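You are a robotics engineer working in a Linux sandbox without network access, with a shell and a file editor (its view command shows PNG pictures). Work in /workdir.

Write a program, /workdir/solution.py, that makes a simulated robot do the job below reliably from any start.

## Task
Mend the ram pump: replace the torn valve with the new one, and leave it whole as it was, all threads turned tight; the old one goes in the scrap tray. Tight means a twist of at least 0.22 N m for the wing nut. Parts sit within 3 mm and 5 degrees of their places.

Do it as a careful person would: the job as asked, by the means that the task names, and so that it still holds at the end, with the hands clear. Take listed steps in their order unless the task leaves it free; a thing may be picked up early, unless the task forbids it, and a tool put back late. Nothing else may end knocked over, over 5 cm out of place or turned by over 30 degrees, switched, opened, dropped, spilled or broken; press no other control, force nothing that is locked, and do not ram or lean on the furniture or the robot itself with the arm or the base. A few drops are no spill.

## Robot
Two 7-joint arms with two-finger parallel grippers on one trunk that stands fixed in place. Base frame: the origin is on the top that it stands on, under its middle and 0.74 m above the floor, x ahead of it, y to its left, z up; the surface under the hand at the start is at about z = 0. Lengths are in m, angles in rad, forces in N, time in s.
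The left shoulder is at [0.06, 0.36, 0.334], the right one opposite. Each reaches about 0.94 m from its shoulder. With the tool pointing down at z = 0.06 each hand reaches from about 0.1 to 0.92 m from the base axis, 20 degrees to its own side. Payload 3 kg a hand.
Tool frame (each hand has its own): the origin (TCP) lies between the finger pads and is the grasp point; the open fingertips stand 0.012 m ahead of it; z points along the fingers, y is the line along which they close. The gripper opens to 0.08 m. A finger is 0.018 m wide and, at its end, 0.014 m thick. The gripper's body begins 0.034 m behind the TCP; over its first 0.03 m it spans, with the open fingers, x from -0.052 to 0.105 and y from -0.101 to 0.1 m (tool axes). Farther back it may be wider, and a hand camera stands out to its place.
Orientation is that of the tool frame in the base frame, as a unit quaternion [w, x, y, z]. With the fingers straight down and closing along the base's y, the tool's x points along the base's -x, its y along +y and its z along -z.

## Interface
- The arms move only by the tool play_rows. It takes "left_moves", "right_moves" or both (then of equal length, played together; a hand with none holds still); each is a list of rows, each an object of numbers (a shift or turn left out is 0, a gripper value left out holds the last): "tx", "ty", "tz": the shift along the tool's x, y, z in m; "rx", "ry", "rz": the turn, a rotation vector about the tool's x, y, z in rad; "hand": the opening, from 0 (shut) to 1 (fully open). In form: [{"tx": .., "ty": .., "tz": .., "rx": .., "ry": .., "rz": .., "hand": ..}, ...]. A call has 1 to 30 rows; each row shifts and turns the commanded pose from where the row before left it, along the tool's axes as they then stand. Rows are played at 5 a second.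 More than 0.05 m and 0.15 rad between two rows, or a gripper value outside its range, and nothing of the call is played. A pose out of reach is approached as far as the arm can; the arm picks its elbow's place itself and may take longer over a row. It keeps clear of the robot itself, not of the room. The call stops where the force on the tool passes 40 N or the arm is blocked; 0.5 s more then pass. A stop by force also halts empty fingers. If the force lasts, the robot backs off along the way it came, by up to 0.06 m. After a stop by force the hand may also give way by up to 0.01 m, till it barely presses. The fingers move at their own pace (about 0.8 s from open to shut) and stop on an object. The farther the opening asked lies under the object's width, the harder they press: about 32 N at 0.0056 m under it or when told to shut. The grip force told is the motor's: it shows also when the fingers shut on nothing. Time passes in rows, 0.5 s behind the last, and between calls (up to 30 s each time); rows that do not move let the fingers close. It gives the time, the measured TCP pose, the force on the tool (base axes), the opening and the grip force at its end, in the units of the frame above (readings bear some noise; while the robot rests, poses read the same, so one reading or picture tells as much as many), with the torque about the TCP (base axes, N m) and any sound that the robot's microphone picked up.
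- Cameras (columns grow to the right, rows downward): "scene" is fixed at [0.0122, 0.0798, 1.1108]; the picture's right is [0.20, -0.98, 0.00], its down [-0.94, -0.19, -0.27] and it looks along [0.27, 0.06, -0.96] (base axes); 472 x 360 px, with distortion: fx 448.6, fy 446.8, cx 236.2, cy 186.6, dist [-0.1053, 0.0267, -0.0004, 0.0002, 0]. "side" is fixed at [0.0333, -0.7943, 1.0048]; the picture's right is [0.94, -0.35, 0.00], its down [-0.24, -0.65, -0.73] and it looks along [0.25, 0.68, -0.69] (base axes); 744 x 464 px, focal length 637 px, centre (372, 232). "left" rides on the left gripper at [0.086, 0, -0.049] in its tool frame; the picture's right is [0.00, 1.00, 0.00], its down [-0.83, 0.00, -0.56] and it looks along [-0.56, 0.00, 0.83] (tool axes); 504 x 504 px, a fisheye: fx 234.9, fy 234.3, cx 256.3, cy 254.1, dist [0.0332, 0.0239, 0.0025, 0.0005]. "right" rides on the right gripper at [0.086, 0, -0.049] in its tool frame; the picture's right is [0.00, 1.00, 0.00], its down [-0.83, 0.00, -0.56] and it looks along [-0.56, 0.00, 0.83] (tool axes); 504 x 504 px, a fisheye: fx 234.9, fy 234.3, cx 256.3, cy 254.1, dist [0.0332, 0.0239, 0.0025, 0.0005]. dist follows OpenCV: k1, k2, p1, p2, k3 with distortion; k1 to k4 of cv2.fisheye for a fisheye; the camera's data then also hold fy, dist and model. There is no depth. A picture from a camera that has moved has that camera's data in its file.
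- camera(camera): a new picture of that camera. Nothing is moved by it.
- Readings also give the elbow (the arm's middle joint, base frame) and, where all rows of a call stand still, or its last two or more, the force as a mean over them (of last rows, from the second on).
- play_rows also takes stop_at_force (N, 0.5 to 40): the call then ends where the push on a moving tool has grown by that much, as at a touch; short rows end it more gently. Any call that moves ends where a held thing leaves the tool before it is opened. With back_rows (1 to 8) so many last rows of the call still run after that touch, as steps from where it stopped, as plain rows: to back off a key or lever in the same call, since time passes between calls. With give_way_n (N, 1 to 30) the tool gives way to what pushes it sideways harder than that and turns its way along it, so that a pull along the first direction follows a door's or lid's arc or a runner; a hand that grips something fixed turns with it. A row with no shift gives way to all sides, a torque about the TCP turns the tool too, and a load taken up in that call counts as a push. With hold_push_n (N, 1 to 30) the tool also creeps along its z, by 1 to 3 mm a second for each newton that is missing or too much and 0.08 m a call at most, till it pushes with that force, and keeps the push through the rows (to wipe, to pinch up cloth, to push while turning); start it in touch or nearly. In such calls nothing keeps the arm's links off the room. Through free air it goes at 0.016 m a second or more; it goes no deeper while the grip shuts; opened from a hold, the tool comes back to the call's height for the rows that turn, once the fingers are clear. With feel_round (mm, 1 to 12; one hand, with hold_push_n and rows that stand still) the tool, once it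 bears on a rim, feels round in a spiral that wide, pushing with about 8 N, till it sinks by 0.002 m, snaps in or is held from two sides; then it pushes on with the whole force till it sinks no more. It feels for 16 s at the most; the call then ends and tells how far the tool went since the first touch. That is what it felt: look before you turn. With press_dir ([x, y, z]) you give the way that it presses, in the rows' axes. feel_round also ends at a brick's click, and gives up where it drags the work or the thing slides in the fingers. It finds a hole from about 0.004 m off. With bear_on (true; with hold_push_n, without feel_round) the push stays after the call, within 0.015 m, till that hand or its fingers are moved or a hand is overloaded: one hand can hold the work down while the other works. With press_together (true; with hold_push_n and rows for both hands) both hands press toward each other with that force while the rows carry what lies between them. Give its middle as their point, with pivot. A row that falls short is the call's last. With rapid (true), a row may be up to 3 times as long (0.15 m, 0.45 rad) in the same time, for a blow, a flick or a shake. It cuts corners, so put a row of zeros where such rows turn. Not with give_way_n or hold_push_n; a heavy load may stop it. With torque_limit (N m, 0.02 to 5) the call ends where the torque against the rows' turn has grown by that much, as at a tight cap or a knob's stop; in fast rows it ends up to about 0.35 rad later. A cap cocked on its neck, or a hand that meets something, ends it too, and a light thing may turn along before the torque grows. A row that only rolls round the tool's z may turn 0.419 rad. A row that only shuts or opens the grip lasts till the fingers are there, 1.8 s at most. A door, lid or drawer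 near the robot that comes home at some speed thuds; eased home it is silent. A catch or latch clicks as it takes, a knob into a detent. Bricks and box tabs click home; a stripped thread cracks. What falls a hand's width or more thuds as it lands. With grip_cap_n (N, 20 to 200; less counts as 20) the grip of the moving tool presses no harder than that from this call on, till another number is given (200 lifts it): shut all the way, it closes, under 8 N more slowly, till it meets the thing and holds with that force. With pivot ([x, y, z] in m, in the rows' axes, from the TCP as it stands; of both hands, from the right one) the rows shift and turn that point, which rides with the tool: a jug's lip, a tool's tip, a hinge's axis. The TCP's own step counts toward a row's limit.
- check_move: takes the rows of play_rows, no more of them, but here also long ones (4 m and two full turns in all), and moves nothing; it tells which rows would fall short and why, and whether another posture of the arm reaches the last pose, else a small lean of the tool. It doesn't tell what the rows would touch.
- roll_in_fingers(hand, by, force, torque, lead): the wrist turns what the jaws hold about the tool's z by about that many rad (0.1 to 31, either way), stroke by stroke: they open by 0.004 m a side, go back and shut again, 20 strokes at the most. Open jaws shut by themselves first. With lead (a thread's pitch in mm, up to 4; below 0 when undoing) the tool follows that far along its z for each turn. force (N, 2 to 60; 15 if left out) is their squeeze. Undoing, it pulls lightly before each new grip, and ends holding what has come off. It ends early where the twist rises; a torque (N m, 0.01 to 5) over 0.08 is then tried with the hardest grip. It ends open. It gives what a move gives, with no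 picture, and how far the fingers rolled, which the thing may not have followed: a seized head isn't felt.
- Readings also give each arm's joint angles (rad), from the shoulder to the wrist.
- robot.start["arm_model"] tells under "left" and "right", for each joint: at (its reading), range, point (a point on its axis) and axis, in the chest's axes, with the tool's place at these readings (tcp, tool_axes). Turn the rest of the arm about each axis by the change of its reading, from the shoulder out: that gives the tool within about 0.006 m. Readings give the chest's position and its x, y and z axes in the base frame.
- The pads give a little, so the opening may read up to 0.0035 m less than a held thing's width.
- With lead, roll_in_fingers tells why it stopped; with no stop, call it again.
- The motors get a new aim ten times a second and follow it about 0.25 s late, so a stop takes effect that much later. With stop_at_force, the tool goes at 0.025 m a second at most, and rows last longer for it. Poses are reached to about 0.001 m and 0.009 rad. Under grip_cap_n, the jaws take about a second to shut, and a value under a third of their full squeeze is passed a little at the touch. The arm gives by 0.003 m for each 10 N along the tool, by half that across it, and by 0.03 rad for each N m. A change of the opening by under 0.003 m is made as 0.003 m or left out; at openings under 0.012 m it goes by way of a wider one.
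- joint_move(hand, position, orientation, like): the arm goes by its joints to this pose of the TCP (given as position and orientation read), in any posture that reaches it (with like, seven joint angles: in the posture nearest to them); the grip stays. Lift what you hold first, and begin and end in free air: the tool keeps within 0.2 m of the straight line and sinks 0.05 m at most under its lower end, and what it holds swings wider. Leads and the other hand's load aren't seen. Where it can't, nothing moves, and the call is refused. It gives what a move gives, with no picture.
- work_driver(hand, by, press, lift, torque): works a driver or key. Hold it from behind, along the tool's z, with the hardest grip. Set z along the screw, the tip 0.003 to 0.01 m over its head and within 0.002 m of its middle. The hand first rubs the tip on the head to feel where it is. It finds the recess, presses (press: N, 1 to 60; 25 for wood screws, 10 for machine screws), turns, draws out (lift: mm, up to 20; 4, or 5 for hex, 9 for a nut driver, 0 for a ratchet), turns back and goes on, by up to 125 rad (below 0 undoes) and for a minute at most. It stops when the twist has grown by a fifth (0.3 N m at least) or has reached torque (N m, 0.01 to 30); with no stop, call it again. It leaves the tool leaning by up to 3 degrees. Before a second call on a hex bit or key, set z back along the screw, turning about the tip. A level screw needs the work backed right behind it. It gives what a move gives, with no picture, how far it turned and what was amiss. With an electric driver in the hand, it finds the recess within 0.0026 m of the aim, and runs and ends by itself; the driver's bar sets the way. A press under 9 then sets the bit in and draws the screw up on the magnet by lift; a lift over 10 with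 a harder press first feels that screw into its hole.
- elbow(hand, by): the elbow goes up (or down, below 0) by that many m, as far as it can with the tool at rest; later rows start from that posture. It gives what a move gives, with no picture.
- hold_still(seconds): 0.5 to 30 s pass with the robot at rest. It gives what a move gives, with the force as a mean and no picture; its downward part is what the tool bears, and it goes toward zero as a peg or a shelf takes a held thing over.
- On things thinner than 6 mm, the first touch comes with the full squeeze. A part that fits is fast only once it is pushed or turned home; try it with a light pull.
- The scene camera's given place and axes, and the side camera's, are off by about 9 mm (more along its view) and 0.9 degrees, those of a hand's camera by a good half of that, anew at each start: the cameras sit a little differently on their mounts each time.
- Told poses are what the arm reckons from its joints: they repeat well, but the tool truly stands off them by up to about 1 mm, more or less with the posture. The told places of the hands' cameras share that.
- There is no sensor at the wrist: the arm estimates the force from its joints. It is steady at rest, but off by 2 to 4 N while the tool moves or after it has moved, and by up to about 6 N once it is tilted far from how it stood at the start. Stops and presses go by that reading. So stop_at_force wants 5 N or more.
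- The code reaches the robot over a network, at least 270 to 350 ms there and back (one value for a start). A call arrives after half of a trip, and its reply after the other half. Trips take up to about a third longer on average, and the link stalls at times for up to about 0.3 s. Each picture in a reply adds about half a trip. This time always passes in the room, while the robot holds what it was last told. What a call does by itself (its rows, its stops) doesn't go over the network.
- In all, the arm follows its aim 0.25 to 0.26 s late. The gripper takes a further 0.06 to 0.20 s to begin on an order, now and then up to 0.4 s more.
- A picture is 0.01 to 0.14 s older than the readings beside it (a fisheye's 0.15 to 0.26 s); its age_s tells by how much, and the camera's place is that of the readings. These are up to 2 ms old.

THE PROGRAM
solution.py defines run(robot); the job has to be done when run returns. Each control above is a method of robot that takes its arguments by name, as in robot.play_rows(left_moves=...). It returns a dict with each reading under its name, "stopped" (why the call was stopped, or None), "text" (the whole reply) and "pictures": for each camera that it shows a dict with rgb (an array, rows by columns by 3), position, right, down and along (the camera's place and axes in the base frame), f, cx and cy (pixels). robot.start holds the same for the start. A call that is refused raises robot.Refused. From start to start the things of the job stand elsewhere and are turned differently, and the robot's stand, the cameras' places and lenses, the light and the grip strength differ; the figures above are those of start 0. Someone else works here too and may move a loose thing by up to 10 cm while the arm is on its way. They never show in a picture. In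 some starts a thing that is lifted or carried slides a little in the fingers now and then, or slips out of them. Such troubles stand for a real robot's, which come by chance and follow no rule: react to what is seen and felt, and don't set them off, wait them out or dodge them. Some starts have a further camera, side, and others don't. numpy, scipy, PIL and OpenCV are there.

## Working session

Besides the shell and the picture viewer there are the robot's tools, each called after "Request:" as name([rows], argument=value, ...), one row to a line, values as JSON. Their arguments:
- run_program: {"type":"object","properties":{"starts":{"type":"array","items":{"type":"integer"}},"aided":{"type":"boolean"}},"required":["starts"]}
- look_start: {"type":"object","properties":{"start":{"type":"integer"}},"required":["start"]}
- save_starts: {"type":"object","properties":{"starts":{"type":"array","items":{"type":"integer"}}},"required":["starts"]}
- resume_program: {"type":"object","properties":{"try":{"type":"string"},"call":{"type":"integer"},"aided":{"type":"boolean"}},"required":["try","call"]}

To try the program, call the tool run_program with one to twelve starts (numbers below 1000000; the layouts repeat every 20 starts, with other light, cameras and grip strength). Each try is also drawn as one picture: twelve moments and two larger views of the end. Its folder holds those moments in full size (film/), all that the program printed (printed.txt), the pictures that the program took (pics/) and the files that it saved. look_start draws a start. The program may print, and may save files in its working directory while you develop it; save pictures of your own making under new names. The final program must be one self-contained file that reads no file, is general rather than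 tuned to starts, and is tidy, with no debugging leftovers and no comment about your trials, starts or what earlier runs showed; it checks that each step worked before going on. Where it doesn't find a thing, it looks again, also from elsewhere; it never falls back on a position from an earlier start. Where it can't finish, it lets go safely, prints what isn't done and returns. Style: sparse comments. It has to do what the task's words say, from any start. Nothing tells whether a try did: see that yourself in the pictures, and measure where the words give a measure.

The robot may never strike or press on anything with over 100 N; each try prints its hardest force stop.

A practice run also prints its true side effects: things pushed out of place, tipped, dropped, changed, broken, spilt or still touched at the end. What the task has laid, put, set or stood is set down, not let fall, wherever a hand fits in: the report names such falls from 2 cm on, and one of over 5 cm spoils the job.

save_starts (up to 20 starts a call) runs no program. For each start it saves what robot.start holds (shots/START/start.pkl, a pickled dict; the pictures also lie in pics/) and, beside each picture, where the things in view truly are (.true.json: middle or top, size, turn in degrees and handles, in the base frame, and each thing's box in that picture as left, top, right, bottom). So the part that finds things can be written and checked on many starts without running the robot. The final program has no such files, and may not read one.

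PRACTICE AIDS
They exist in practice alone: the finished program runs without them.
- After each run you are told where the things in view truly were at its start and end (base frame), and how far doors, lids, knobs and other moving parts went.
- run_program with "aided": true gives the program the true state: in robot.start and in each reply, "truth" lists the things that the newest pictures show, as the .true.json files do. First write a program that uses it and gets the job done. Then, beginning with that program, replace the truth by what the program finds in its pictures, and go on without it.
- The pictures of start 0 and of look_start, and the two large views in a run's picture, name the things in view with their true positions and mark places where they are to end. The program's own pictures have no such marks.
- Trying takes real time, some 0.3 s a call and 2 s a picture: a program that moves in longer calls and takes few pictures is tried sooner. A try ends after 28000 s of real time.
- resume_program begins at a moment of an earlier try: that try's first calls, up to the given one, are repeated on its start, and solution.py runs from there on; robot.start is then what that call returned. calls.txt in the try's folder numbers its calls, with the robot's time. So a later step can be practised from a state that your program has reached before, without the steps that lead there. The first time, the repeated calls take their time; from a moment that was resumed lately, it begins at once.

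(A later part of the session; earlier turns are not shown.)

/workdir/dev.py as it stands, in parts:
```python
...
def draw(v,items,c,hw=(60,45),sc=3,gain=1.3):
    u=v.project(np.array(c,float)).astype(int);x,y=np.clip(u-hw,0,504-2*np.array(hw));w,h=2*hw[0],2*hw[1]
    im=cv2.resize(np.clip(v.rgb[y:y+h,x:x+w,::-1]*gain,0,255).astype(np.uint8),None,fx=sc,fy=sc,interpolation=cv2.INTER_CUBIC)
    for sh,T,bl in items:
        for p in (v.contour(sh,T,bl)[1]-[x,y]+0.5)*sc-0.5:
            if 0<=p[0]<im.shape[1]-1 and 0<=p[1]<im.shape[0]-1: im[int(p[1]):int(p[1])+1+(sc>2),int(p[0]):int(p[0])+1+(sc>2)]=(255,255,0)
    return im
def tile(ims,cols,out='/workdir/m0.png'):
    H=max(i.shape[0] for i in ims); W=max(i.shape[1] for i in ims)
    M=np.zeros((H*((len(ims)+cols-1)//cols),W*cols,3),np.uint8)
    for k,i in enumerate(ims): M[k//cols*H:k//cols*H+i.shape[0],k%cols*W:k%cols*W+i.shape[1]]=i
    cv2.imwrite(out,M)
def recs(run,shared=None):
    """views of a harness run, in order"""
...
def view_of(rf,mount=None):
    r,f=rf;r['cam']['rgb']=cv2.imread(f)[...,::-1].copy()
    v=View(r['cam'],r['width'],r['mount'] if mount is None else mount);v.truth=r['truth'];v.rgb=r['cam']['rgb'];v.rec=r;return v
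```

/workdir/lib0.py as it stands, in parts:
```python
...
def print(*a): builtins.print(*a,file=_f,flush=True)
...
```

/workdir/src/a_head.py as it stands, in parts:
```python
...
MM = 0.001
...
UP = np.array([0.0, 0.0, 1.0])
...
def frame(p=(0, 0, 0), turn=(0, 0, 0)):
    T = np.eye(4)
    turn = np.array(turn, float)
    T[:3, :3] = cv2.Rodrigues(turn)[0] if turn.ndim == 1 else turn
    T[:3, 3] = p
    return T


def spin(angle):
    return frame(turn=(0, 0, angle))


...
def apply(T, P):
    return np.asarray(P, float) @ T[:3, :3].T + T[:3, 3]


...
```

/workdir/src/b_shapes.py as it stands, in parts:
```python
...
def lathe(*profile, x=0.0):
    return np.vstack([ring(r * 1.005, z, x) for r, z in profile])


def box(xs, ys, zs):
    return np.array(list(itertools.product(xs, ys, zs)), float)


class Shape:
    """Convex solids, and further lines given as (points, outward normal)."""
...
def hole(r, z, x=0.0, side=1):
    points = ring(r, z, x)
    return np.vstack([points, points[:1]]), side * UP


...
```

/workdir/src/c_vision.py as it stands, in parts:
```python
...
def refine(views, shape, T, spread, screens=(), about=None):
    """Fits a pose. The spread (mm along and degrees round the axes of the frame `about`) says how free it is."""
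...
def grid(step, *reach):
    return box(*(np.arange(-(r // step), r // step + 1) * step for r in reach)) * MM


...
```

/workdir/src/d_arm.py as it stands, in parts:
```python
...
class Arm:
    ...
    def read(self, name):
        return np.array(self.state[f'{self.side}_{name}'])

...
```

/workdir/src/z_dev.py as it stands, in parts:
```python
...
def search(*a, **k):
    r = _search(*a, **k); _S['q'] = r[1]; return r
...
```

```bash
cd /workdir && for s in 2 5; do echo == $s; awk '/> fit yoke/{f=1} f' runs/019_start$s/log.txt | cut -c1-170 | grep -E 'wrench|TROUBLE|lower_home|heard|hunt \(|is_free' | head -30; done; grep -h heard runs/019_start*/log.txt | cut -c1-200; grep -n "" runs/019_start4/printed.txt | cut -c1-300 | head; grep -h -A3 -m1 "'torque_limit': 1.2" runs/019_start[245]/log.txt | cut -c1-150; ls runs/013_start10 runs/014_start7
```

```text
== 2
 582  834   lower_home off home [ 0.2 -0.5 -0. ] F[-0.1 -1.1  0.2]
 617  880   lower_home off home [-0.2  0.   7.6] F[ 0.  -1.6  2.6]
 619  884    is_free False F[ 2.6 -0.2 -4.4]
 738 1052   wrench False y4.8 Mz -0.04
 747 1070   wrench False y-175.0 Mz 0.13
 758 1090   wrench False y5.2 Mz -0.03
 766 1108   wrench False y-174.6 Mz 0.02
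 774 1125   wrench False y5.4 Mz 0.01
 785 1145   wrench False y-174.8 Mz -0.08
 785 1145   !! TROUBLE in tighten : a wing nut does not come tight | q0.70 tool (371.0 14.6 205.4 y157 t179.6) w 0.0561
 799 1161  hunt (370.9 14.8 189.6 y-174 t1.6) pump=True TRUE-est [-1.   0.4 -0.1] tilt 0/2
 811 1180   wrench False y-114.5 Mz -0.14
 943 1362   is_free False F[ 2.   0.6 -7.3]
 954 1378   is_free False F[ 3.4 -2.4 -5.8]
 964 1392   is_free False F[ 5.4 -0.6 -3.7]
 976 1409   is_free False F[ 2.8 -0.5 -4.1]
 985 1422   is_free True F[ 0.6 -1.6  0.7]
1000 1438   lower_home off home [-0.5 -0.1  7.7] F[-0.5 -2.1  2.9]
1002 1442    is_free False F[-1.2 -3.5 -2.4]
1129 1620   wrench False y5.4 Mz 0.04
1137 1639   wrench False y-174.9 Mz 0.04
1145 1656   wrench False y5.6 Mz -0.01
1155 1675   wrench False y-174.8 Mz 0.0
1163 1692   wrench False y5.5 Mz 0.02
1172 1709   wrench False y-174.8 Mz -0.12
1172 1709   !! TROUBLE in tighten : a wing nut does not come tight | q0.69 tool (370.1 15.3 204.9 y157 t179.7) w 0.0561
1186 1725  hunt (371.1 14.7 189.9 y-175 t0.8) pump=True TRUE-est [-1.   0.5 -0.4] tilt 0/1
1199 1745   wrench False y-115.0 Mz -0.02
1200 1747   !! TROUBLE in take_off : a move was stopped: stopped in row 6 (right hand): the force on the tool passed its limit at 40 N (the readings are from after the | 
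1214 1762  hunt (370.7 14.7 190.0 y-116 t0.9) pump=True TRUE-est [-0.9  0.4 -0.5] tilt 0/1
== 5
 603  856   lower_home off home [-0.8  0.6 -0.7] F[-2.1  1.  -1.8]
 637  902   lower_home off home [ 1.2 -0.   7.9] F[-1.6  1.4  0.1]
 639  906    is_free False F[  5.8   3.3 -11. ]
 749 1062   wrench False y6.0 Mz -0.08
 759 1082   wrench False y-173.5 Mz 0.04
 769 1101   wrench False y6.0 Mz -0.06
 780 1121   wrench False y-173.8 Mz 0.0
 789 1138   wrench False y6.3 Mz 0.01
 798 1157   wrench False y-173.6 Mz -0.16
 798 1157   !! TROUBLE in tighten : a wing nut does not come tight | q0.69 tool (320.1 -35.0 204.8 y158 t179.7) w 0.0559
 812 1173  hunt (319.9 -35.0 189.5 y-174 t1.2) pump=True TRUE-est [0.1 0.2 0. ] tilt 0/1
 824 1193   wrench False y-113.8 Mz -0.06
 939 1354   is_free False F[-1.1  3.1 -8.6]
 950 1370   is_free False F[ 0.3  3.7 -9.4]
 963 1387   is_free False F[-2.9  3.3 -6.7]
 974 1402   is_free True F[-0.4  0.   0.1]
 988 1418   lower_home off home [-0.1 -0.3  6.9] F[1.  0.  0.9]
 990 1422    is_free False F[ 2.3  4.  -8.3]
1097 1575   wrench False y6.4 Mz -0.14
1107 1595   wrench False y-173.6 Mz 0.0
1115 1612   wrench False y6.3 Mz -0.12
1123 1629   wrench False y-173.5 Mz -0.02
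1131 1646   wrench False y6.3 Mz -0.12
1139 1663   wrench False y-173.6 Mz -0.06
1139 1663   !! TROUBLE in tighten : a wing nut does not come tight | q0.68 tool (320.0 -35.2 205.9 y157 t180.0) w 0.0557
1153 1678  hunt (319.7 -35.1 189.5 y-174 t0.9) pump=True TRUE-est [ 0.2  0.3 -0. ] tilt 0/1
1167 1700   wrench False y-113.4 Mz -0.08
1272 1852   is_free False F[ -0.5   3.3 -11.5]
1283 1868   is_free False F[-0.4  2.1 -8.1]
1298 1888   is_free False F[ 2.7  7.5 -9.2]
 392  559   . {} z216.9 F [-0.7, 0.8, -1.1] Mz -0.04 w 0.0 heard: thud | stopped in row 4 (right hand): the held thing left the tool
 203  292   . {} z183.2 F [0.4, -0.1, 1.0] Mz 0.01 w 0.0 heard: thud | stopped in row 7 (right hand): the held thing left the tool
1:Trying again: a wing nut does not come tight
2:Trying again: a wing nut does not come tight
3:Trying again: a wing nut does not come tight
4:Trying again: a wing nut does not come tight
  68  104   . {'torque_limit': 1.2} z207.2 F [0.1, -1.8, 1.2] Mz 0.05 w 0.0252 
  70  107   wrench False y149.8 Mz 0.0
  77  114   see_nut h0.13 y150.5 q0.66 TRUE-est [-1.1  0.3 -0. ] tilt 0/0
  79  117   close_on held(-0.3 -0.1 14.7 lean -0.2 0.6) w39.4 g41 F[-0.4 -1.7  0.6]
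--
  73  107   . {'torque_limit': 1.2} z207.3 F [-1.0, -1.5, -0.1] Mz 0.05 w 0.0253 
  75  109   wrench False y150.7 Mz 0.06
  79  113   see_nut h0.54 y150.7 q0.66 TRUE-est [-0.5 -0.4  0.1] tilt 0/0
  81  116   close_on held(0.2 -0.1 14.8 lean 0.1 0.3) w39.3 g38 F[-0.5 -1.4 -1.2]
--
  70  105   . {'torque_limit': 1.2} z207.2 F [0.1, 0.9, -0.3] Mz -0.07 w 0.0252 
  72  107   wrench False y149.8 Mz -0.08
  76  111   see_nut h0.23 y148.6 q0.66 TRUE-est [-0.1  0.1 -0.2] tilt 0/0
  79  115   close_on held(0.3 0.0 14.8 lean 0.2 -0.1) w39.4 g28 F[-2.8 -3.2  1.8]
runs/013_start10:
calls.txt
film
film.png
log.txt
pics
printed.txt
solution.py

runs/014_start7:
calls.txt
film
film.png
log.txt
pics
printed.txt
solution.py
```

```bash
cd /workdir && cat > t8.py <<'EOF'
from dev import *
R=recs('019_start4'); ims=[]
for n in (558,690,765-8,765-4,765,769):
    rf=min(R,key=lambda r:abs(r[0]['n']-n)); v=view_of(rf)
    ims.append(draw(v,[],(0.32,0.03,0.19),(75,55),3,1.1))
tile(ims,3)
EOF
python3 t8.py
```

```text
(no output)
```

View /workdir/m0.png

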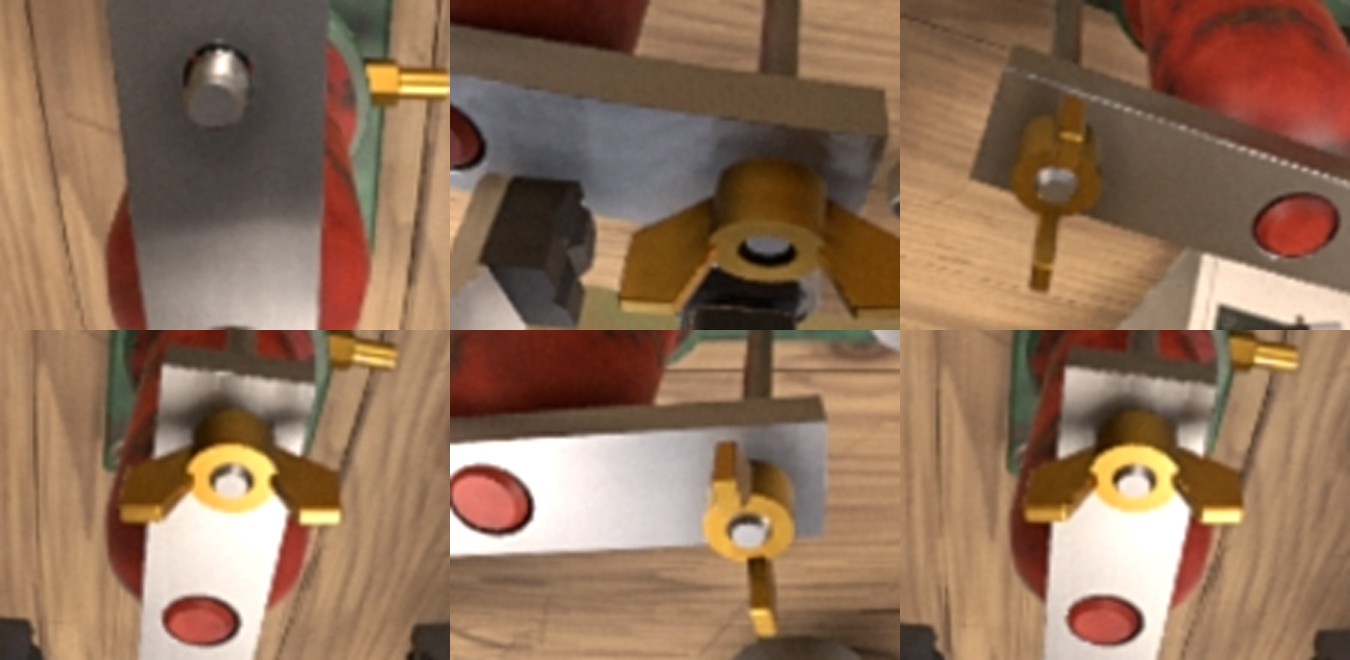

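```bash
cd /workdir && cat > t8.py <<'EOF'
from dev import *
R=recs('019_start4')
for n in (558,690,765,943):
    r=min(R,key=lambda r:abs(r[0]['n']-n))[0]
    print(r['n'],[(t['centre'],t['tilt'],t['foot_top_z']) for t in r['truth'] if t['name']=='yoke bar'])
EOF
python3 t8.py; for s in 1 3 6; do echo == $s; grep -n -m1 -E 'TROUBLE' runs/019_start$s/log.txt | cut -c1-50; done; echo; awk '/> fit new/{f=1} f' runs/019_start1/log.txt | cut -c1-190 | head -40
```

```text
558 [([0.32, 0.07, 0.187], 0, [0.182, 0.192])]
690 [([0.32, 0.07, 0.187], 0, [0.182, 0.192])]
765 [([0.32, 0.07, 0.188], 5, [0.177, 0.199])]
941 [([0.321, 0.07, 0.187], 0, [0.182, 0.192])]
== 1
144: 506  740   !! TROUBLE in lower_home : a move 
== 3
== 6
47: 203  292   !! TROUBLE in park : a move was sto

 469  685  > fit new valve
 475  693   check_hold held(0.3 0.0 20.4 lean -0.0 0.2) q0.71 alt 0.69 held(0.7 -0.0 20.0 lean 0.9 0.2) ok w13.1 TRUE-est [-0.4 -0.5  0.2] tilt 1/0
 480  700   . {'stop_at_force': 7} z113.7 F [0.1, 1.2, 2.2] Mz -0.06 w 0.0137 stopped in row 4 TOUCH
 481  709   . {'hold_push_n': 8, 'feel_round': 3} z89.6 F [0.3, -0.7, 1.6] Mz -0.18 w 0.0154 the right tool went since the first touch: [0.0003, 0.0012, -0.0004] | stopped in row 5 (right ha
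 481  709   lower_home off home [ 1.1  1.9 -0.8] F[ 0.3 -0.7  1.6]
 485  713   confirm new valve q0.66 TRUE-est [-0.2  0.7  0.2] tilt 0/0
 485  713  > pick_up air dome
 486  713   choose [540.7  30.8  92.4   0.   -0.    0.   90. ]
 492  721   confirm air dome q0.67 TRUE-est [0.2 0.6 0.1] tilt 0/0
 495  724   confirm air dome q0.67 TRUE-est [0.1 0.2 0.1] tilt 0/0
 496  728   . {'stop_at_force': 8} z91.8 F [-0.6, 0.1, 1.4] Mz -0.09 w 0.08 
 501  735   close_on held(-0.3 0.5 93.0 lean -0.0 -0.3) w57.2 g27 F[-0.1  0.1  0.2]
 504  738   check_hold held(-1.1 0.4 93.0 lean 0.2 -0.3) q0.68 alt 0.68 held(-1.1 0.4 92.2 lean 0.4 -0.2) ok w57.2 TRUE-est [ 0.7 -0.   0.2] tilt 0/0
 504  738  > fit air dome
 506  740   . {} z142.3 F [-0.1, 0.1, 1.7] Mz 0.0 w 0.0 stopped in row 1 (right hand): the held thing left the tool
 506  740   !! TROUBLE in lower_home : a move was stopped: stopped in row 1 (right hand): the held thing left the tool; the commanded pose is now the measured one | q0.68 tool (540.3 30.2 14
 506  740  > recover air dome
 508  744  > hunt air dome
 533  775   locate (536.0 45.5 33.2 y-52 t93.3) q0.59
 533  775  hunt (536.0 45.5 33.2 y-52 t93.3) pump=False TRUE-est [ 0.6 -0.1  1.3] tilt 94/93
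 533  775  > pick_up air dome
 533  775   !! TROUBLE in choose : there is no room for the hand at the air dome | q0.59 tool (520.3 105.4 266.2 y-10 t179.9) w 0.0798
 533  775  > recover air dome
 535  779  > hunt air dome
 560  808   locate (536.0 45.1 33.6 y-60 t93.7) q0.63
 560  808  hunt (536.0 45.1 33.6 y-60 t93.7) pump=False TRUE-est [0.6 0.3 1.3] tilt 94/94
 560  808  > pick_up air dome
 560  808   !! TROUBLE in choose : there is no room for the hand at the air dome | q0.63 tool (524.1 91.2 258.4 y-10 t179.7) w 0.0798
 560  808  > recover air dome
 562  813  > hunt air dome
 588  842   locate (536.3 45.2 34.1 y-77 t93.6) q0.60
 588  842  hunt (536.3 45.2 34.1 y-77 t93.6) pump=False TRUE-est [0.4 0.2 0.8] tilt 94/94
 588  842  > pick_up air dome
 588  842   !! TROUBLE in choose : there is no room for the hand at the air dome | q0.60 tool (524.0 96.3 266.4 y-10 t179.7) w 0.0798
 588  842  > recover air dome
 590  847  > hunt air dome
 617  878   locate (536.6 45.2 35.1 y-70 t93.8) q0.62
 617  878  hunt (536.6 45.2 35.1 y-70 t93.8) pump=False TRUE-est [0.3 0.3 0.1] tilt 94/94
 617  878  > pick_up air dome
 617  878   !! TROUBLE in choose : there is no room for the hand at the air dome | q0.62 tool (524.1 94.8 258.9 y-10 t179.8) w 0.0798
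```

```bash
cd /workdir && echo ==3; awk '/> pick_up new/{f=1} f' runs/019_start3/log.txt | cut -c1-175 | grep -E 'check_hold|choose|close_on|\. |TROUB' | head -14; grep -n "40 N" runs/019_start3/log.txt | cut -c1-200;  echo ==11; awk '/> fit new/{f=1} f' runs/019_start11/log.txt | cut -c1-230 | grep -vE '> |choose' | head -22; echo ==2; awk '/> fit new/{f=1} f' runs/019_start2/log.txt | cut -c1-230 | head -13; echo ==5; grep -B4 -A5 -m1 TROUBLE runs/019_start5/log.txt | cut -c1-180; grep MOVED runs/019*/log.txt
```

```text
==3
 449  623   choose [142.3 105.3  21.7 -14.5   3.9   0.   75. ]
 454  632   confirm new valve q0.82 TRUE-est [-0.3  1.  -0.2] tilt 0/0
 458  638   . {'stop_at_force': 8} z21.9 F [0.6, 0.5, 0.6] Mz 0.02 w 0.0361 
 460  640   close_on held(-5.3 0.0 21.2 lean 15.1 -0.1) w13.2 g5 F[ 0.  -0.5  1.6]
 463  644   check_hold held(-5.8 -0.0 21.2 lean 15.2 -0.1) q0.71 alt 0.71 held(-6.6 -0.1 21.6 lean 15.8 -0.0) CROOKED w13.2 TRUE-est [-0.4 -0.7 -0.7] tilt 0/0
 464  644    choose [173.9  12.   22.3 -14.7   3.8   0.   75. ]
 469  650    check_hold held(-5.9 -0.0 21.2 lean 15.3 -0.1) q0.73 alt 0.73 held(-6.2 -0.0 21.1 lean 16.9 -0.0) CROOKED w13.2 TRUE-est [-0.9 -0.4 -0.4] tilt 0/0
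 470  653    . {'stop_at_force': 6} z22.3 F [0.1, 1.5, 1.4] Mz 0.01 w 0.0132 stopped in row 12 TOUCH
 475  657   choose [173.1  11.9  21.7 -14.5   3.9   0.   75. ]
 480  662   confirm new valve q0.83 TRUE-est [ 0.   0.2 -0.2] tilt 0/0
 484  669   . {'stop_at_force': 8} z21.7 F [0.4, 2.2, -0.2] Mz 0.07 w 0.0363 
 486  671   close_on held(-5.6 -0.0 20.9 lean 14.9 0.0) w13.6 g5 F[-0.9  1.   3.2]
 489  674   check_hold held(-6.4 -0.0 20.9 lean 14.9 0.0) q0.74 alt 0.73 held(-5.7 -0.0 20.0 lean 17.1 0.0) CROOKED w13.2 TRUE-est [-1.1 -0.   0. ] tilt 0/0
 490  674    choose [173.8  11.2  22.1 -14.4   3.9   0.   75. ]
240: 697  915    . {'stop_at_force': 6} z19.0 F [-0.1, 0.8, 1.9] Mz 0.02 w 0.0141 stops so far: 1, the hardest at 40 N | stopped in row 13 (right hand): the force on the tool passed its limit at 40 N 
247: 711  931   . {'stop_at_force': 8} z21.8 F [0.4, 0.9, 2.6] Mz 0.03 w 0.0359 stops so far: 1, the hardest at 40 N
254: 726  949    . {'stop_at_force': 6} z21.9 F [-1.3, 1.7, 0.4] Mz 0.09 w 0.0136 stops so far: 1, the hardest at 40 N | stopped in row 12 TOUCH
261: 740  964   . {'stop_at_force': 8} z22.4 F [-0.3, 1.4, 1.2] Mz 0.11 w 0.0356 stops so far: 1, the hardest at 40 N
268: 755  981    . {'stop_at_force': 6} z21.1 F [-0.4, 1.5, -1.3] Mz 0.04 w 0.0143 stops so far: 1, the hardest at 40 N | stopped in row 12 TOUCH
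275: 769  997   . {'stop_at_force': 8} z22.4 F [-0.3, 0.9, 1.3] Mz 0.16 w 0.0363 stops so far: 1, the hardest at 40 N
282: 784 1014    . {'stop_at_force': 6} z21.0 F [-0.5, 1.1, -1.3] Mz 0.1 w 0.0134 stops so far: 1, the hardest at 40 N | stopped in row 12 TOUCH
289: 798 1030   . {'stop_at_force': 8} z21.9 F [0.5, 1.0, 1.1] Mz -0.02 w 0.0363 stops so far: 1, the hardest at 40 N
296: 813 1048    . {'stop_at_force': 6} z21.0 F [1.7, 1.2, -0.7] Mz 0.06 w 0.0134 stops so far: 1, the hardest at 40 N | stopped in row 12 TOUCH
303: 827 1064   . {'stop_at_force': 8} z21.4 F [-0.3, 1.8, 0.8] Mz 0.07 w 0.0363 stops so far: 1, the hardest at 40 N
310: 842 1081    . {'stop_at_force': 6} z22.0 F [-1.4, 1.4, 0.6] Mz 0.13 w 0.0141 stops so far: 1, the hardest at 40 N | stopped in row 12 TOUCH
317: 856 1097   . {'stop_at_force': 8} z22.1 F [1.3, 1.2, 0.9] Mz 0.11 w 0.0356 stops so far: 1, the hardest at 40 N
324: 870 1113    . {'stop_at_force': 6} z21.4 F [-0.2, 1.5, -0.3] Mz 0.07 w 0.0136 stops so far: 1, the hardest at 40 N | stopped in row 13 TOUCH
331: 884 1129   . {'stop_at_force': 8} z22.6 F [1.2, 0.7, 1.0] Mz 0.07 w 0.0354 stops so far: 1, the hardest at 40 N
338: 899 1146    . {'stop_at_force': 6} z21.3 F [-0.2, 1.8, 0.2] Mz 0.21 w 0.0143 stops so far: 1, the hardest at 40 N | stopped in row 12 TOUCH
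345: 913 1162   . {'stop_at_force': 8} z22.1 F [0.5, 2.0, 1.4] Mz 0.06 w 0.0356 stops so far: 1, the hardest at 40 N
352: 928 1179    . {'stop_at_force': 6} z21.3 F [1.7, -0.6, 0.1] Mz -0.03 w 0.0136 stops so far: 1, the hardest at 40 N | stopped in row 12 TOUCH
359: 942 1195   . {'stop_at_force': 8} z22.4 F [1.1, 1.2, 1.1] Mz 0.02 w 0.0356 stops so far: 1, the hardest at 40 N
366: 957 1212    . {'stop_at_force': 6} z21.4 F [-0.5, 1.9, -1.0] Mz -0.01 w 0.0143 stops so far: 1, the hardest at 40 N | stopped in row 13 TOUCH
==11
 472  660    check_hold held(5.6 0.0 20.6 lean -15.2 0.1) q0.65 alt 0.65 held(5.2 0.0 20.5 lean -13.6 0.0) CROOKED w13.4 TRUE-est [-0.1 -0.9  0.1] tilt 0/0
 473  664    . {'stop_at_force': 6} z20.8 F [0.2, 1.2, -1.0] Mz 0.07 w 0.0134 stops so far: 1, the hardest at 40 N | stopped in row 12 TOUCH
 477  668    confirm new valve q0.78 TRUE-est [ 0.5 -0.3  0.4] tilt 0/0
 477  668   park (366.5 -191.7 -0.3 y-89 t0.0)
 483  674   confirm new valve q0.81 TRUE-est [0.5 0.2 0.4] tilt 0/0
 486  677   confirm new valve q0.80 TRUE-est [0.6 0.2 0.4] tilt 0/0
 487  680   . {'stop_at_force': 8} z19.1 F [1.7, 0.9, 1.0] Mz 0.09 w 0.0355 stops so far: 1, the hardest at 40 N
 489  683   close_on held(-0.1 -0.0 19.5 lean 0.0 0.0) w13.9 g4 F[1.8 0.9 1. ]
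 492  686   check_hold held(-0.8 -0.0 19.5 lean 0.1 -0.0) q0.63 alt 0.66 held(-0.8 -0.0 18.6 lean 2.7 -0.0) ok w13.6 TRUE-est [ 0.4 -1.4  0.4] tilt 0/0
 500  698   check_hold held(-1.5 0.1 19.4 lean 0.1 -0.0) q0.70 alt 0.70 held(-1.3 0.1 19.1 lean 1.2 -0.1) ok w13.8 TRUE-est [-1.5 -0.9  0.4] tilt 0/0
 505  705   . {'stop_at_force': 7} z112.6 F [1.4, 1.2, -0.3] Mz 0.22 w 0.0139 stops so far: 1, the hardest at 40 N | stopped in row 5 TOUCH
 506  714   . {'hold_push_n': 8, 'feel_round': 3} z87.7 F [2.1, -1.4, 0.1] Mz 0.1 w 0.0154 the right tool went since the first touch: [0.001, 0.0015, -0.0244] | stops so far: 1, the hardest at 40 N | stopped in row 5 (right hand):
 506  714   lower_home off home [ 1.1  0.8 -1.4] F[ 2.1 -1.4  0.1]
 510  717   confirm new valve q0.65 TRUE-est [-0.2 -0.2  0.4] tilt 0/0
 517  726   confirm air dome q0.64 TRUE-est [-0.  -0.3  0.3] tilt 0/0
 520  729   confirm air dome q0.66 TRUE-est [-0.  -0.6  0.3] tilt 0/0
 521  733   . {'stop_at_force': 8} z91.4 F [2.1, 2.1, 0.2] Mz 0.22 w 0.0798 stops so far: 1, the hardest at 40 N
 526  739   close_on held(0.3 -0.0 91.7 lean 0.2 0.0) w57.0 g29 F[ 1.2  3.2 -0.6]
 529  742   check_hold held(0.2 -0.0 91.6 lean 0.6 0.0) q0.66 alt 0.67 held(0.1 -0.0 90.9 lean 1.1 0.1) ok w57.0 TRUE-est [0.1 0.8 0.5] tilt 0/0
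 537  752   check_hold held(1.6 -0.1 91.6 lean 0.3 0.1) q0.59 alt 0.67 held(0.8 -0.0 95.4 lean 0.7 0.1) ok w56.8 TRUE-est [ 1.   1.5 -4.5] tilt 0/0
 542  759   . {'stop_at_force': 7} z166.1 F [2.1, 0.1, -5.2] Mz 0.02 w 0.0568 stops so far: 1, the hardest at 40 N | stopped in row 5 TOUCH
 543  776   . {'hold_push_n': 8, 'feel_round': 3} z166.2 F [-4.6, 1.2, 1.9] Mz -0.05 w 0.0568 the right tool went since the first touch: [0.0006, -0.0017, -0.0003] | stops so far: 1, the hardest at 40 N
==2
 487  698  > fit new valve
 493  707   check_hold held(-1.5 -0.2 19.9 lean 0.0 0.2) q0.66 alt 0.67 held(-2.8 -0.1 20.6 lean 1.2 0.1) ok w13.6 TRUE-est [-2.7 -1.2 -0.4] tilt 1/0
 498  714   . {'stop_at_force': 7} z113.2 F [2.3, -2.9, 1.5] Mz 0.04 w 0.0136 stopped in row 6 TOUCH
 499  718   . {'hold_push_n': 8, 'feel_round': 3} z88.0 F [0.2, -2.7, 3.3] Mz 0.18 w 0.0156 the right tool went since the first touch: [0.002, 0.0013, -0.0237] | stopped in row 5 (right hand): it sank and bears again, or is held f
 499  718   !! TROUBLE in lower_home : the new valve did not go home | q0.67 tool (371.9 70.6 88.0 y-125 t179.9) w 0.0156
 499  718  > recover new valve
 500  721   . {'stop_at_force': 15} z117.6 F [0.5, -2.0, 0.0] Mz 0.01 w 0.0156 
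 502  722   check_hold held(0.0 -0.1 17.4 lean -0.1 0.1) q0.71 alt 0.71 held(0.0 -0.1 17.4 lean -0.1 0.1) ok w15.6 TRUE-est [-1.9 -0.7  0. ] tilt 0/0
 502  722  > fit new valve
 508  728   check_hold held(0.1 -0.1 17.4 lean -0.0 0.1) q0.72 alt 0.70 held(0.7 -0.0 16.9 lean 1.1 0.1) ok w15.6 TRUE-est [-2.1 -0.3 -0.4] tilt 0/0
 513  738   . {'stop_at_force': 7} z87.9 F [0.6, -2.6, 1.7] Mz 0.11 w 0.0156 stopped in row 16 TOUCH
 513  738   lower_home off home [0.  0.5 0.1] F[ 0.6 -2.6  1.7]
 517  741   confirm new valve q0.69 TRUE-est [-2.  -1.  -0.3] tilt 0/0
==5
 443  643  > pick_up new valve
 444  643   choose [215.6 -78.8  19.9   0.   -0.    0.   30. ]
 449  649   confirm new valve q0.83 TRUE-est [-1.   0.3 -0.3] tilt 0/0
 452  652   !! MOVED new valve [215. -79.  11.] [189. -20.  11.]
 452  652   !! TROUBLE in confirm : the new valve is not where it should be | q0.38 tool (216.2 -79.4 64.8 y-150 t179.4) w 0.0362
 452  652  > recover new valve
 454  655  > hunt new valve
 478  686   locate None q0.18
 490  701   locate None q0.20
 504  720   locate (189.1 -20.0 0.4 y0 t0.0) q0.85
runs/019_start5/log.txt: 452  652   !! MOVED new valve [215. -79.  11.] [189. -20.  11.]
```

```bash
cd /workdir && for s in 8 10 6; do echo == $s; grep -B3 -A12 -m1 TROUBLE runs/019_start$s/log.txt | cut -c1-200 | sed 's/a move was stopped.*| q/STOP q/'; done
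```

```text
== 8
 518  743  > pick_up yoke
 519  743   choose [ 577.1 -234.1   13.8    0.    -0.     0.    59.9]
 526  754   confirm yoke q0.76 TRUE-est [-0.1  0.3 -0.3] tilt 0/0
 529  757   !! TROUBLE in confirm : the yoke is not where it should be | q0.31 tool (576.7 -234.2 58.7 y-120 t179.6) w 0.0499
 529  757  > recover yoke
 531  760  > hunt yoke
 548  784   . {} z277.1 F [-0.1, 0.8, 4.8] Mz 0.11 w 0.0499 stops so far: 2, the hardest at 48 N | stopped in row 1 (right hand): the force on the tool passed its limit at 48 N (the readings are from 
 548  784   !! TROUBLE in hunt : STOP q0.31 tool (659.3 101.2 277.1 y-17
 548  784  > recover yoke
 550  786  > hunt yoke
 554  791   . {} z277.3 F [-2.2, -1.7, 6.2] Mz 0.02 w 0.0497 stops so far: 3, the hardest at 48 N | stopped in row 1 (right hand): the force on the tool passed its limit at 46 N (the readings are from
 554  791   !! TROUBLE in hunt : STOP q0.31 tool (660.5 100.5 277.3 y-17
 554  791  > recover yoke
 556  793  > hunt yoke
 558  795   . {} z277.8 F [-0.8, -0.9, 1.3] Mz 0.17 w 0.0499 stops so far: 4, the hardest at 48 N | stopped in row 3 (right hand): the force on the tool passed its limit at 40 N (the readings are from
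 558  795   !! TROUBLE in hunt : STOP q0.31 tool (659.3 99.9 277.8 y-177
== 10
 389  555  > park yoke
 390  555   choose [ 564.1 -108.    14.3   -0.3    0.     0.    45. ]
 392  559   . {} z216.9 F [-0.7, 0.8, -1.1] Mz -0.04 w 0.0 heard: thud | stopped in row 4 (right hand): the held thing left the tool
 392  559   !! TROUBLE in park : STOP q0.75 tool (336.7 69.1 216.7 y-100 t179.5
 392  559  > recover yoke
 394  562  > hunt yoke
 406  576   seen_on_pump False q0.05
 433  608   locate None q0.26
 438  618   . {} z278.6 F [0.9, 0.6, 2.7] Mz -0.07 w 0.0496 stops so far: 1, the hardest at 54 N | stopped in row 1 (right hand): the force on the tool passed its limit at 54 N (the readings are from 
 438  618   !! TROUBLE in hunt : STOP q0.26 tool (548.5 248.3 278.4 y-4 
 438  618  > recover yoke
 440  621  > hunt yoke
 443  624   . {} z276.4 F [0.9, 0.9, 3.2] Mz -0.11 w 0.0496 stops so far: 2, the hardest at 54 N | stopped in row 1 (right hand): the force on the tool passed its limit at 46 N (the readings are from 
 443  624   !! TROUBLE in hunt : STOP q0.26 tool (550.1 247.8 276.2 y-4 
 443  624  > recover yoke
 445  627  > hunt yoke
== 6
 201  288  > park wing nut
 202  288   choose [204.1  42.2  14.7  -0.3   0.2   0.   90. ]
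 203  292   . {} z183.2 F [0.4, -0.1, 1.0] Mz 0.01 w 0.0 heard: thud | stopped in row 7 (right hand): the held thing left the tool
 203  292   !! TROUBLE in park : STOP q0.70 tool (282.2 52.2 183.2 y-44 t179.8)
 203  292  > recover wing nut
 205  295  > hunt wing nut
 217  308   seen_on_pump False q0.06
 244  338   locate None q0.32
 257  355   locate None q0.20
 269  369   locate None q0.18
 281  384   locate None q0.25
 306  423   locate None q0.22
 318  438   locate None q0.18
 333  458   locate None q0.27
 346  474   locate None q0.20
 371  514   locate None q0.20
```

```bash
cd /workdir && grep -B3 -m1 "40 N" runs/019_start11/log.txt | cut -c1-220; cat > t8.py <<'EOF'
from dev import *
for run,nm in (('019_start6','wing nut'),('019_start10','yoke bar'),('019_start1','air dome')):
    print([t for r,f in recs(run)[-6:] for t in r['truth'] if t['name']==nm and t['centre'][2]<0.05][-1])
R=recs('019_start4'); ims=[]
for rf in R:
    if rf[0]['n']<80 or 400<rf[0]['n']<530: print(rf[0]['n'],np.round(rf[0]['cam']['position'],2),end='; ')
R6=recs('019_start6')
for rf in [r for r in R6 if 200<r[0]['n']<235][:6]:
    ims.append(draw(view_of(rf),[],(0.33,0.1,0.02),(110,85),2,1.1))
tile(ims,3)
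EOF
python3 t8.py
```

```text
 405  567  > park air dome
 406  567   choose [228.  -12.2  92.1  -0.6  -0.1   0.  105. ]
 411  574   check_hold held(-1.5 -0.1 92.4 lean 0.9 0.0) q0.66 alt 0.66 held(-1.3 -0.1 91.2 lean 0.9 0.1) ok w57.0 TRUE-est [-0.   0.6  0.5] tilt 0/1
 412  578   . {'stop_at_force': 6} z92.3 F [1.4, 0.5, -6.0] Mz 0.09 w 0.057 stops so far: 1, the hardest at 40 N | stopped in row 13 (right hand): the force on the tool passed its limit at 40 N (the readings are from aft
{'name': 'wing nut', 'centre': [0.287, 0.1, 0.007], 'size': [0.04, 0.017, 0.021], 'yaw': -135.0, 'tilt': 123, 'foot_top_z': [-0.005, 0.02]}
{'name': 'yoke bar', 'centre': [0.347, 0.116, 0.005], 'size': [0.14, 0.03, 0.01], 'yaw': -85.0, 'tilt': 180, 'foot_top_z': [0.0, 0.01]}
{'name': 'air dome', 'centre': [0.52, 0.105, 0.031], 'size': [0.07, 0.07, 0.124], 'yaw': 30.0, 'tilt': 94, 'foot_top_z': [-0.016, 0.078]}
5 [ 0.23 -0.22  0.47]; 8 [0.19 0.08 0.47]; 11 [0.48 0.11 0.47]; 14 [ 0.5  -0.22  0.47]; 18 [0.4  0.06 0.43]; 22 [0.4  0.07 0.32]; 26 [ 0.31 -0.02  0.32]; 30 [0.23 0.07 0.32]; 34 [0.22 0.07 0.43]; 38 [0.14 0.   0.23]; 42 [ 0.25 -0.03  0.24]; 46 [0.3  0.07 0.24]; 50 [ 0.22 -0.03  0.26]; 55 [ 0.18 -0.13  0.27]; 60 [ 0.08 -0.12  0.23]; 64 [0.41 0.02 0.3 ]; 79 [ 0.28 -0.06  0.26]; 404 [ 0.47 -0.4   0.11]; 415 [0.27 0.   0.23]; 421 [ 0.51 -0.05  0.17]; 426 [ 0.51 -0.05  0.19]; 442 [0.27 0.   0.18]; 447 [ 0.1  -0.18  0.21]; 451 [ 0.1  -0.18  0.16]; 453 [ 0.1  -0.18  0.16]; 458 [ 0.11 -0.16  0.16]; 464 [0.12 0.06 0.17]; 467 [0.12 0.06 0.11]; 476 [0.12 0.05 0.09]; 483 [ 0.27 -0.    0.18]; 492 [ 0.27 -0.    0.18]; 500 [ 0.51 -0.05  0.24]; 503 [ 0.51 -0.05  0.19]; 509 [ 0.51 -0.05  0.17]; 514 [0.27 0.   0.23]; 522 [0.27 0.   0.25]; 529 [ 0.47 -0.4   0.16]; 
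```

View /workdir/m0.png

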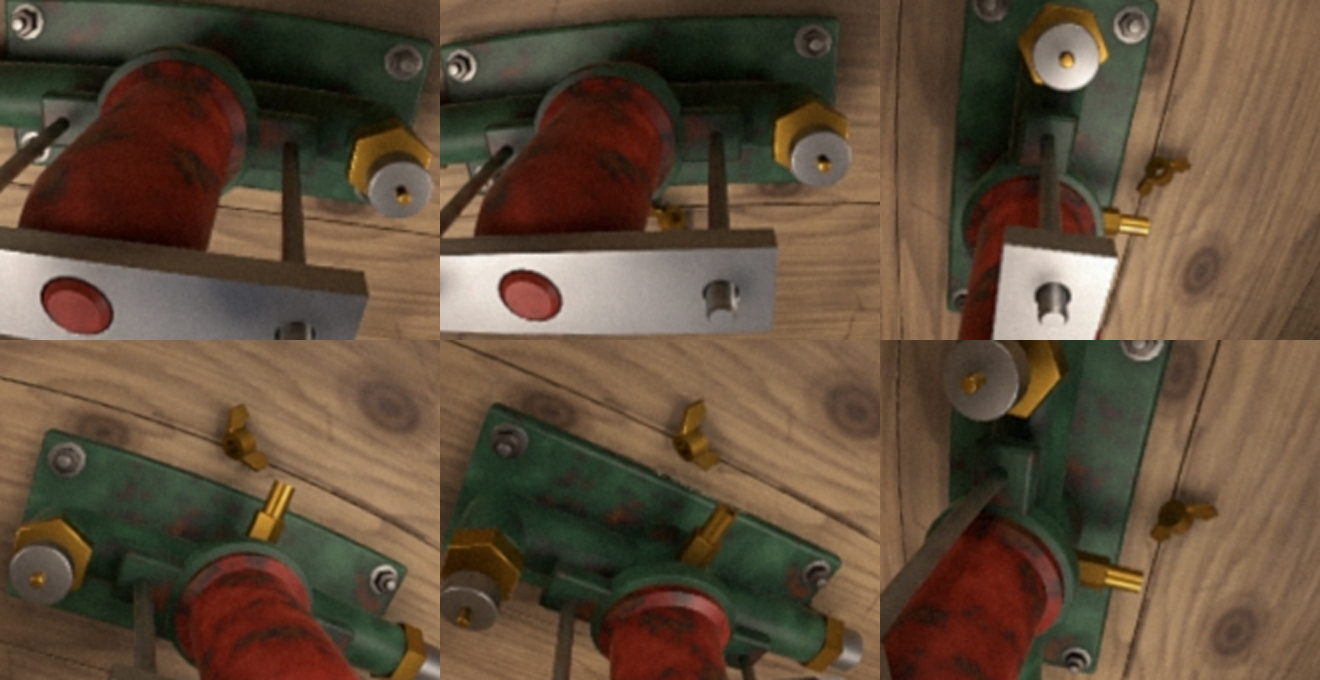

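```bash
cd /workdir && cat > t10.py <<'EOF'
from dev import *
R=recs('019_start4')
def V(n): return view_of(min(R,key=lambda r:abs(r[0]['n']-n)))
vs=[V(n) for n in (38,42,50,500,464,421)]
P=vs[0].rec['pump']; 
if P[1,0]>0: P=P@spin(np.pi)
def along_x(c,z): return c[:,[2,1,0]]+z*UP
def along_y(c,z): return c[:,[0,2,1]]+z*UP
S=Shape([box((-70,125),(-48,48),(0,12)), along_x(lathe((18,-100),(18,100)),30), along_x(lathe((13,-135),(13,-100)),30), lathe((40,58.5),(40,70)), box((-67,67),(-12,12),(58,70)),
  lathe((21,55),(21,72),x=100), lathe((15,85),(15,100),x=100), along_y(lathe((6,-70),(6,-30)),45)]+[lathe((7,12),(7,22),x=x)+[0,y,0] for x in (-58,113) for y in (-36,36)],step=3)
tile([draw(v,[(S,P,None)],apply(P,(0.01,0,0.04)),(112,84),2,1.3) for v in vs],3)
EOF
python3 t10.py; cat > t8.py <<'EOF'
from dev import *
R=recs('019_start10'); ims=[]
for n in (389,398,402,406):
    v=view_of(min(R,key=lambda r:abs(r[0]['n']-n))); ims.append(draw(v,[],(0.347,0.116,0.005) if n>390 else (0.27,0.12,0.22),(80,70),2,1.1))
tile(ims,4,'m1.png')
EOF
python3 t8.py
```

```text
(no output)
```

View /workdir/m0.png

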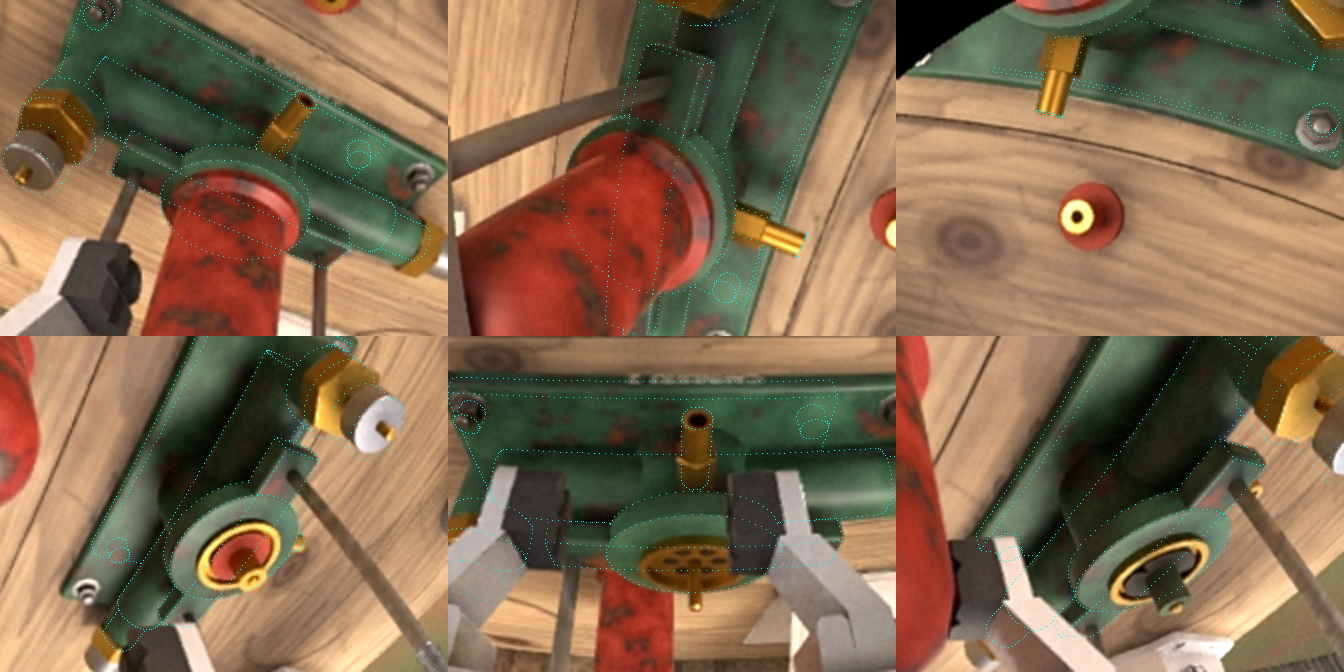

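View /workdir/m1.png

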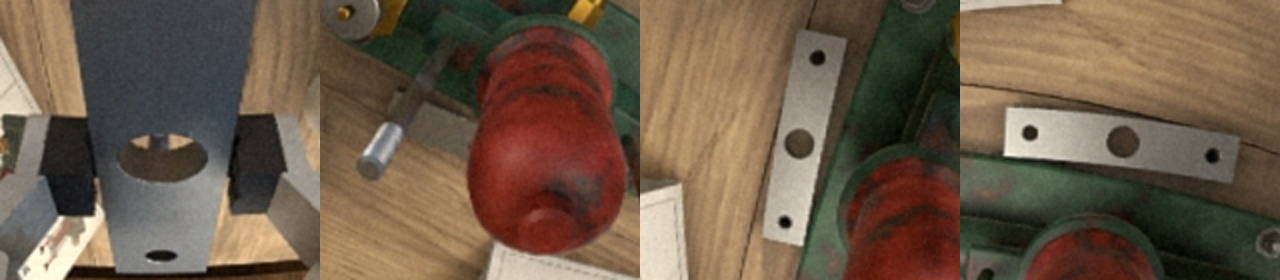

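```bash
cd /workdir && cat > t10.py <<'EOF'
from dev import *
np.set_printoptions(precision=1,suppress=True)
R=recs('019_start4')
def V(n): return view_of(min(R,key=lambda r:abs(r[0]['n']-n)))
P=V(42).rec['pump']
if P[1,0]>0: P=P@spin(np.pi)
vs=[V(n) for n in (22,26,30,38,42,46,50,55,64,500)]
def along_x(c,z): return c[:,[2,1,0]]+z*UP
def along_y(c,z): return c[:,[0,2,1]]+z*UP
def fit(name,sh,p,reach):
    T,q=search(vs,sh,[P@frame(np.array(p)*MM)],grid(2,*reach),lambda T:refine(vs,sh,T,(2,2,2,0,0,0)),blur=1)
    print(name,(inv(P)@T)[:3,3]*1e3,round(q,2))
for r in (14,16): fit('weight top r%d'%r,Shape([],[hole(r,0)]),(100,0,105),(4,10,20))
fit('stem',Shape([lathe((3,-8),(3,0))]),(100,0,120),(4,10,14))
for x in (-78,110): fit('washer',Shape([],[hole(8.5,0)]),(x,-36,14),(6,10,6))
for x in (-90,122): fit('plate end',Shape([],[([(0,-44,0),(0,44,0)],UP)]),(x,0,12),(0,10,0))
for y in (-48,48): fit('plate side',Shape([],[([(-80,0,0),(110,0,0)],UP)]),(0,y,12),(6,0,0))
S=Shape([box((-90,122),(-48,48),(0,12)), along_x(lathe((18,-105),(18,100)),30), along_x(lathe((20,-119),(20,-105)),30),along_x(lathe((14,-135),(14,-119)),30), lathe((40,58.5),(40,70)), box((-67,67),(-12,12),(58,70)),
  lathe((21,66),(21,86),x=98), lathe((15,98),(15,110),x=98), along_y(lathe((6,-70),(6,-30)),45)]+[lathe((7,12),(7,24),x=x)+[0,y,0] for x in (-78,110) for y in (-36,36)],step=3)
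tile([draw(v,[(S,P,None)],apply(P,(0.0,0,0.04)),(165,100),2,1.3) for v in (vs[3],vs[1])],2)
EOF
python3 t10.py
```

```text
weight top r14 [102.2  -0.   99.3] 0.59
weight top r16 [101.1  -1.5  96.7] 0.41
stem [102.3   0.1 107.1] 0.52
washer [-67.9 -43.5  13.8] 0.1
washer [114.  -39.2  16.1] 0.44
plate end [-82.1   0.   12.5] -0.06
plate end [130.    0.    8.3] 0.59
plate side [  0.  -55.    6.5] 0.61
plate side [-0.  54.8  9.3] 0.38
```

View /workdir/m0.png

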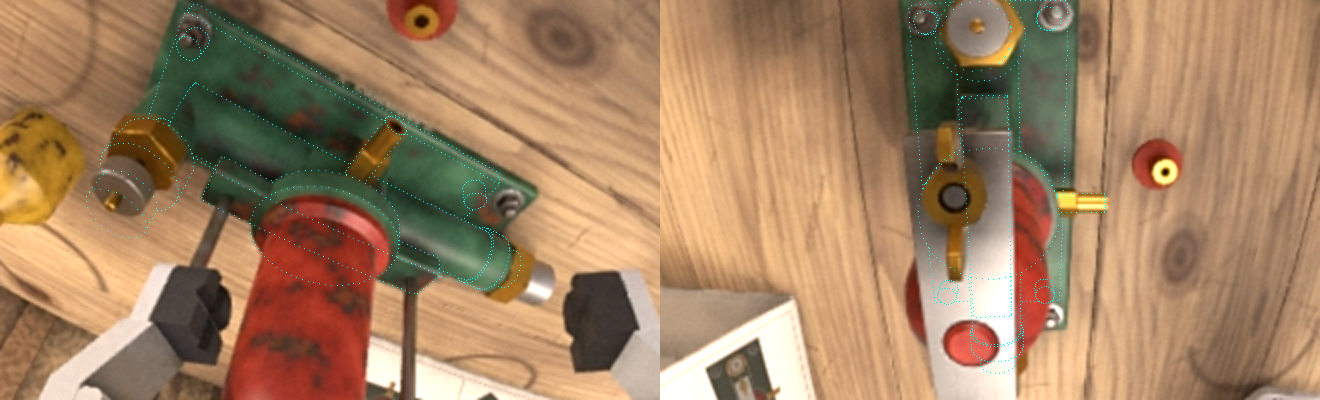

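```bash
cd /workdir && python3 - <<'EOF'
s=open('t10.py').read()
a=s.index("for r in (14,16)")
s=s[:a]+'''fit('washer',Shape([],[hole(8.5,0)]),(-104,-39,14),(10,2,6))
fit('plate end',Shape([],[([(0,-44,0),(0,-22,0)],UP),([(0,44,0),(0,22,0)],UP)]),(-118,0,9),(0,14,0))
S=Shape([box((-120,130),(-55,55),(0,10)), along_x(lathe((18,-130),(18,102)),30), along_x(lathe((21,-142),(21,-130)),30),along_x(lathe((14,-160),(14,-142)),30), lathe((40,58.5),(40,70)), box((-67,67),(-12,12),(58,70)),
  lathe((22,60),(22,80),x=102), lathe((14,88),(14,99),x=102), along_y(lathe((6,-70),(6,-30)),45)]+[lathe((7,12),(7,24),x=x)+[0,y,0] for x in (-104,114) for y in (-39,39)],step=3)
tile([draw(v,[(S,P,None)],apply(P,(0.0,0,0.04)),(165,100),2,1.3) for v in (vs[3],vs[6])],2)
'''
open('t10.py','w').write(s)
EOF
python3 t10.py
```

```text
washer [-103.7  -42.8   13.1] 0.33
plate end [-120.    -0.     9.9] 0.29
```

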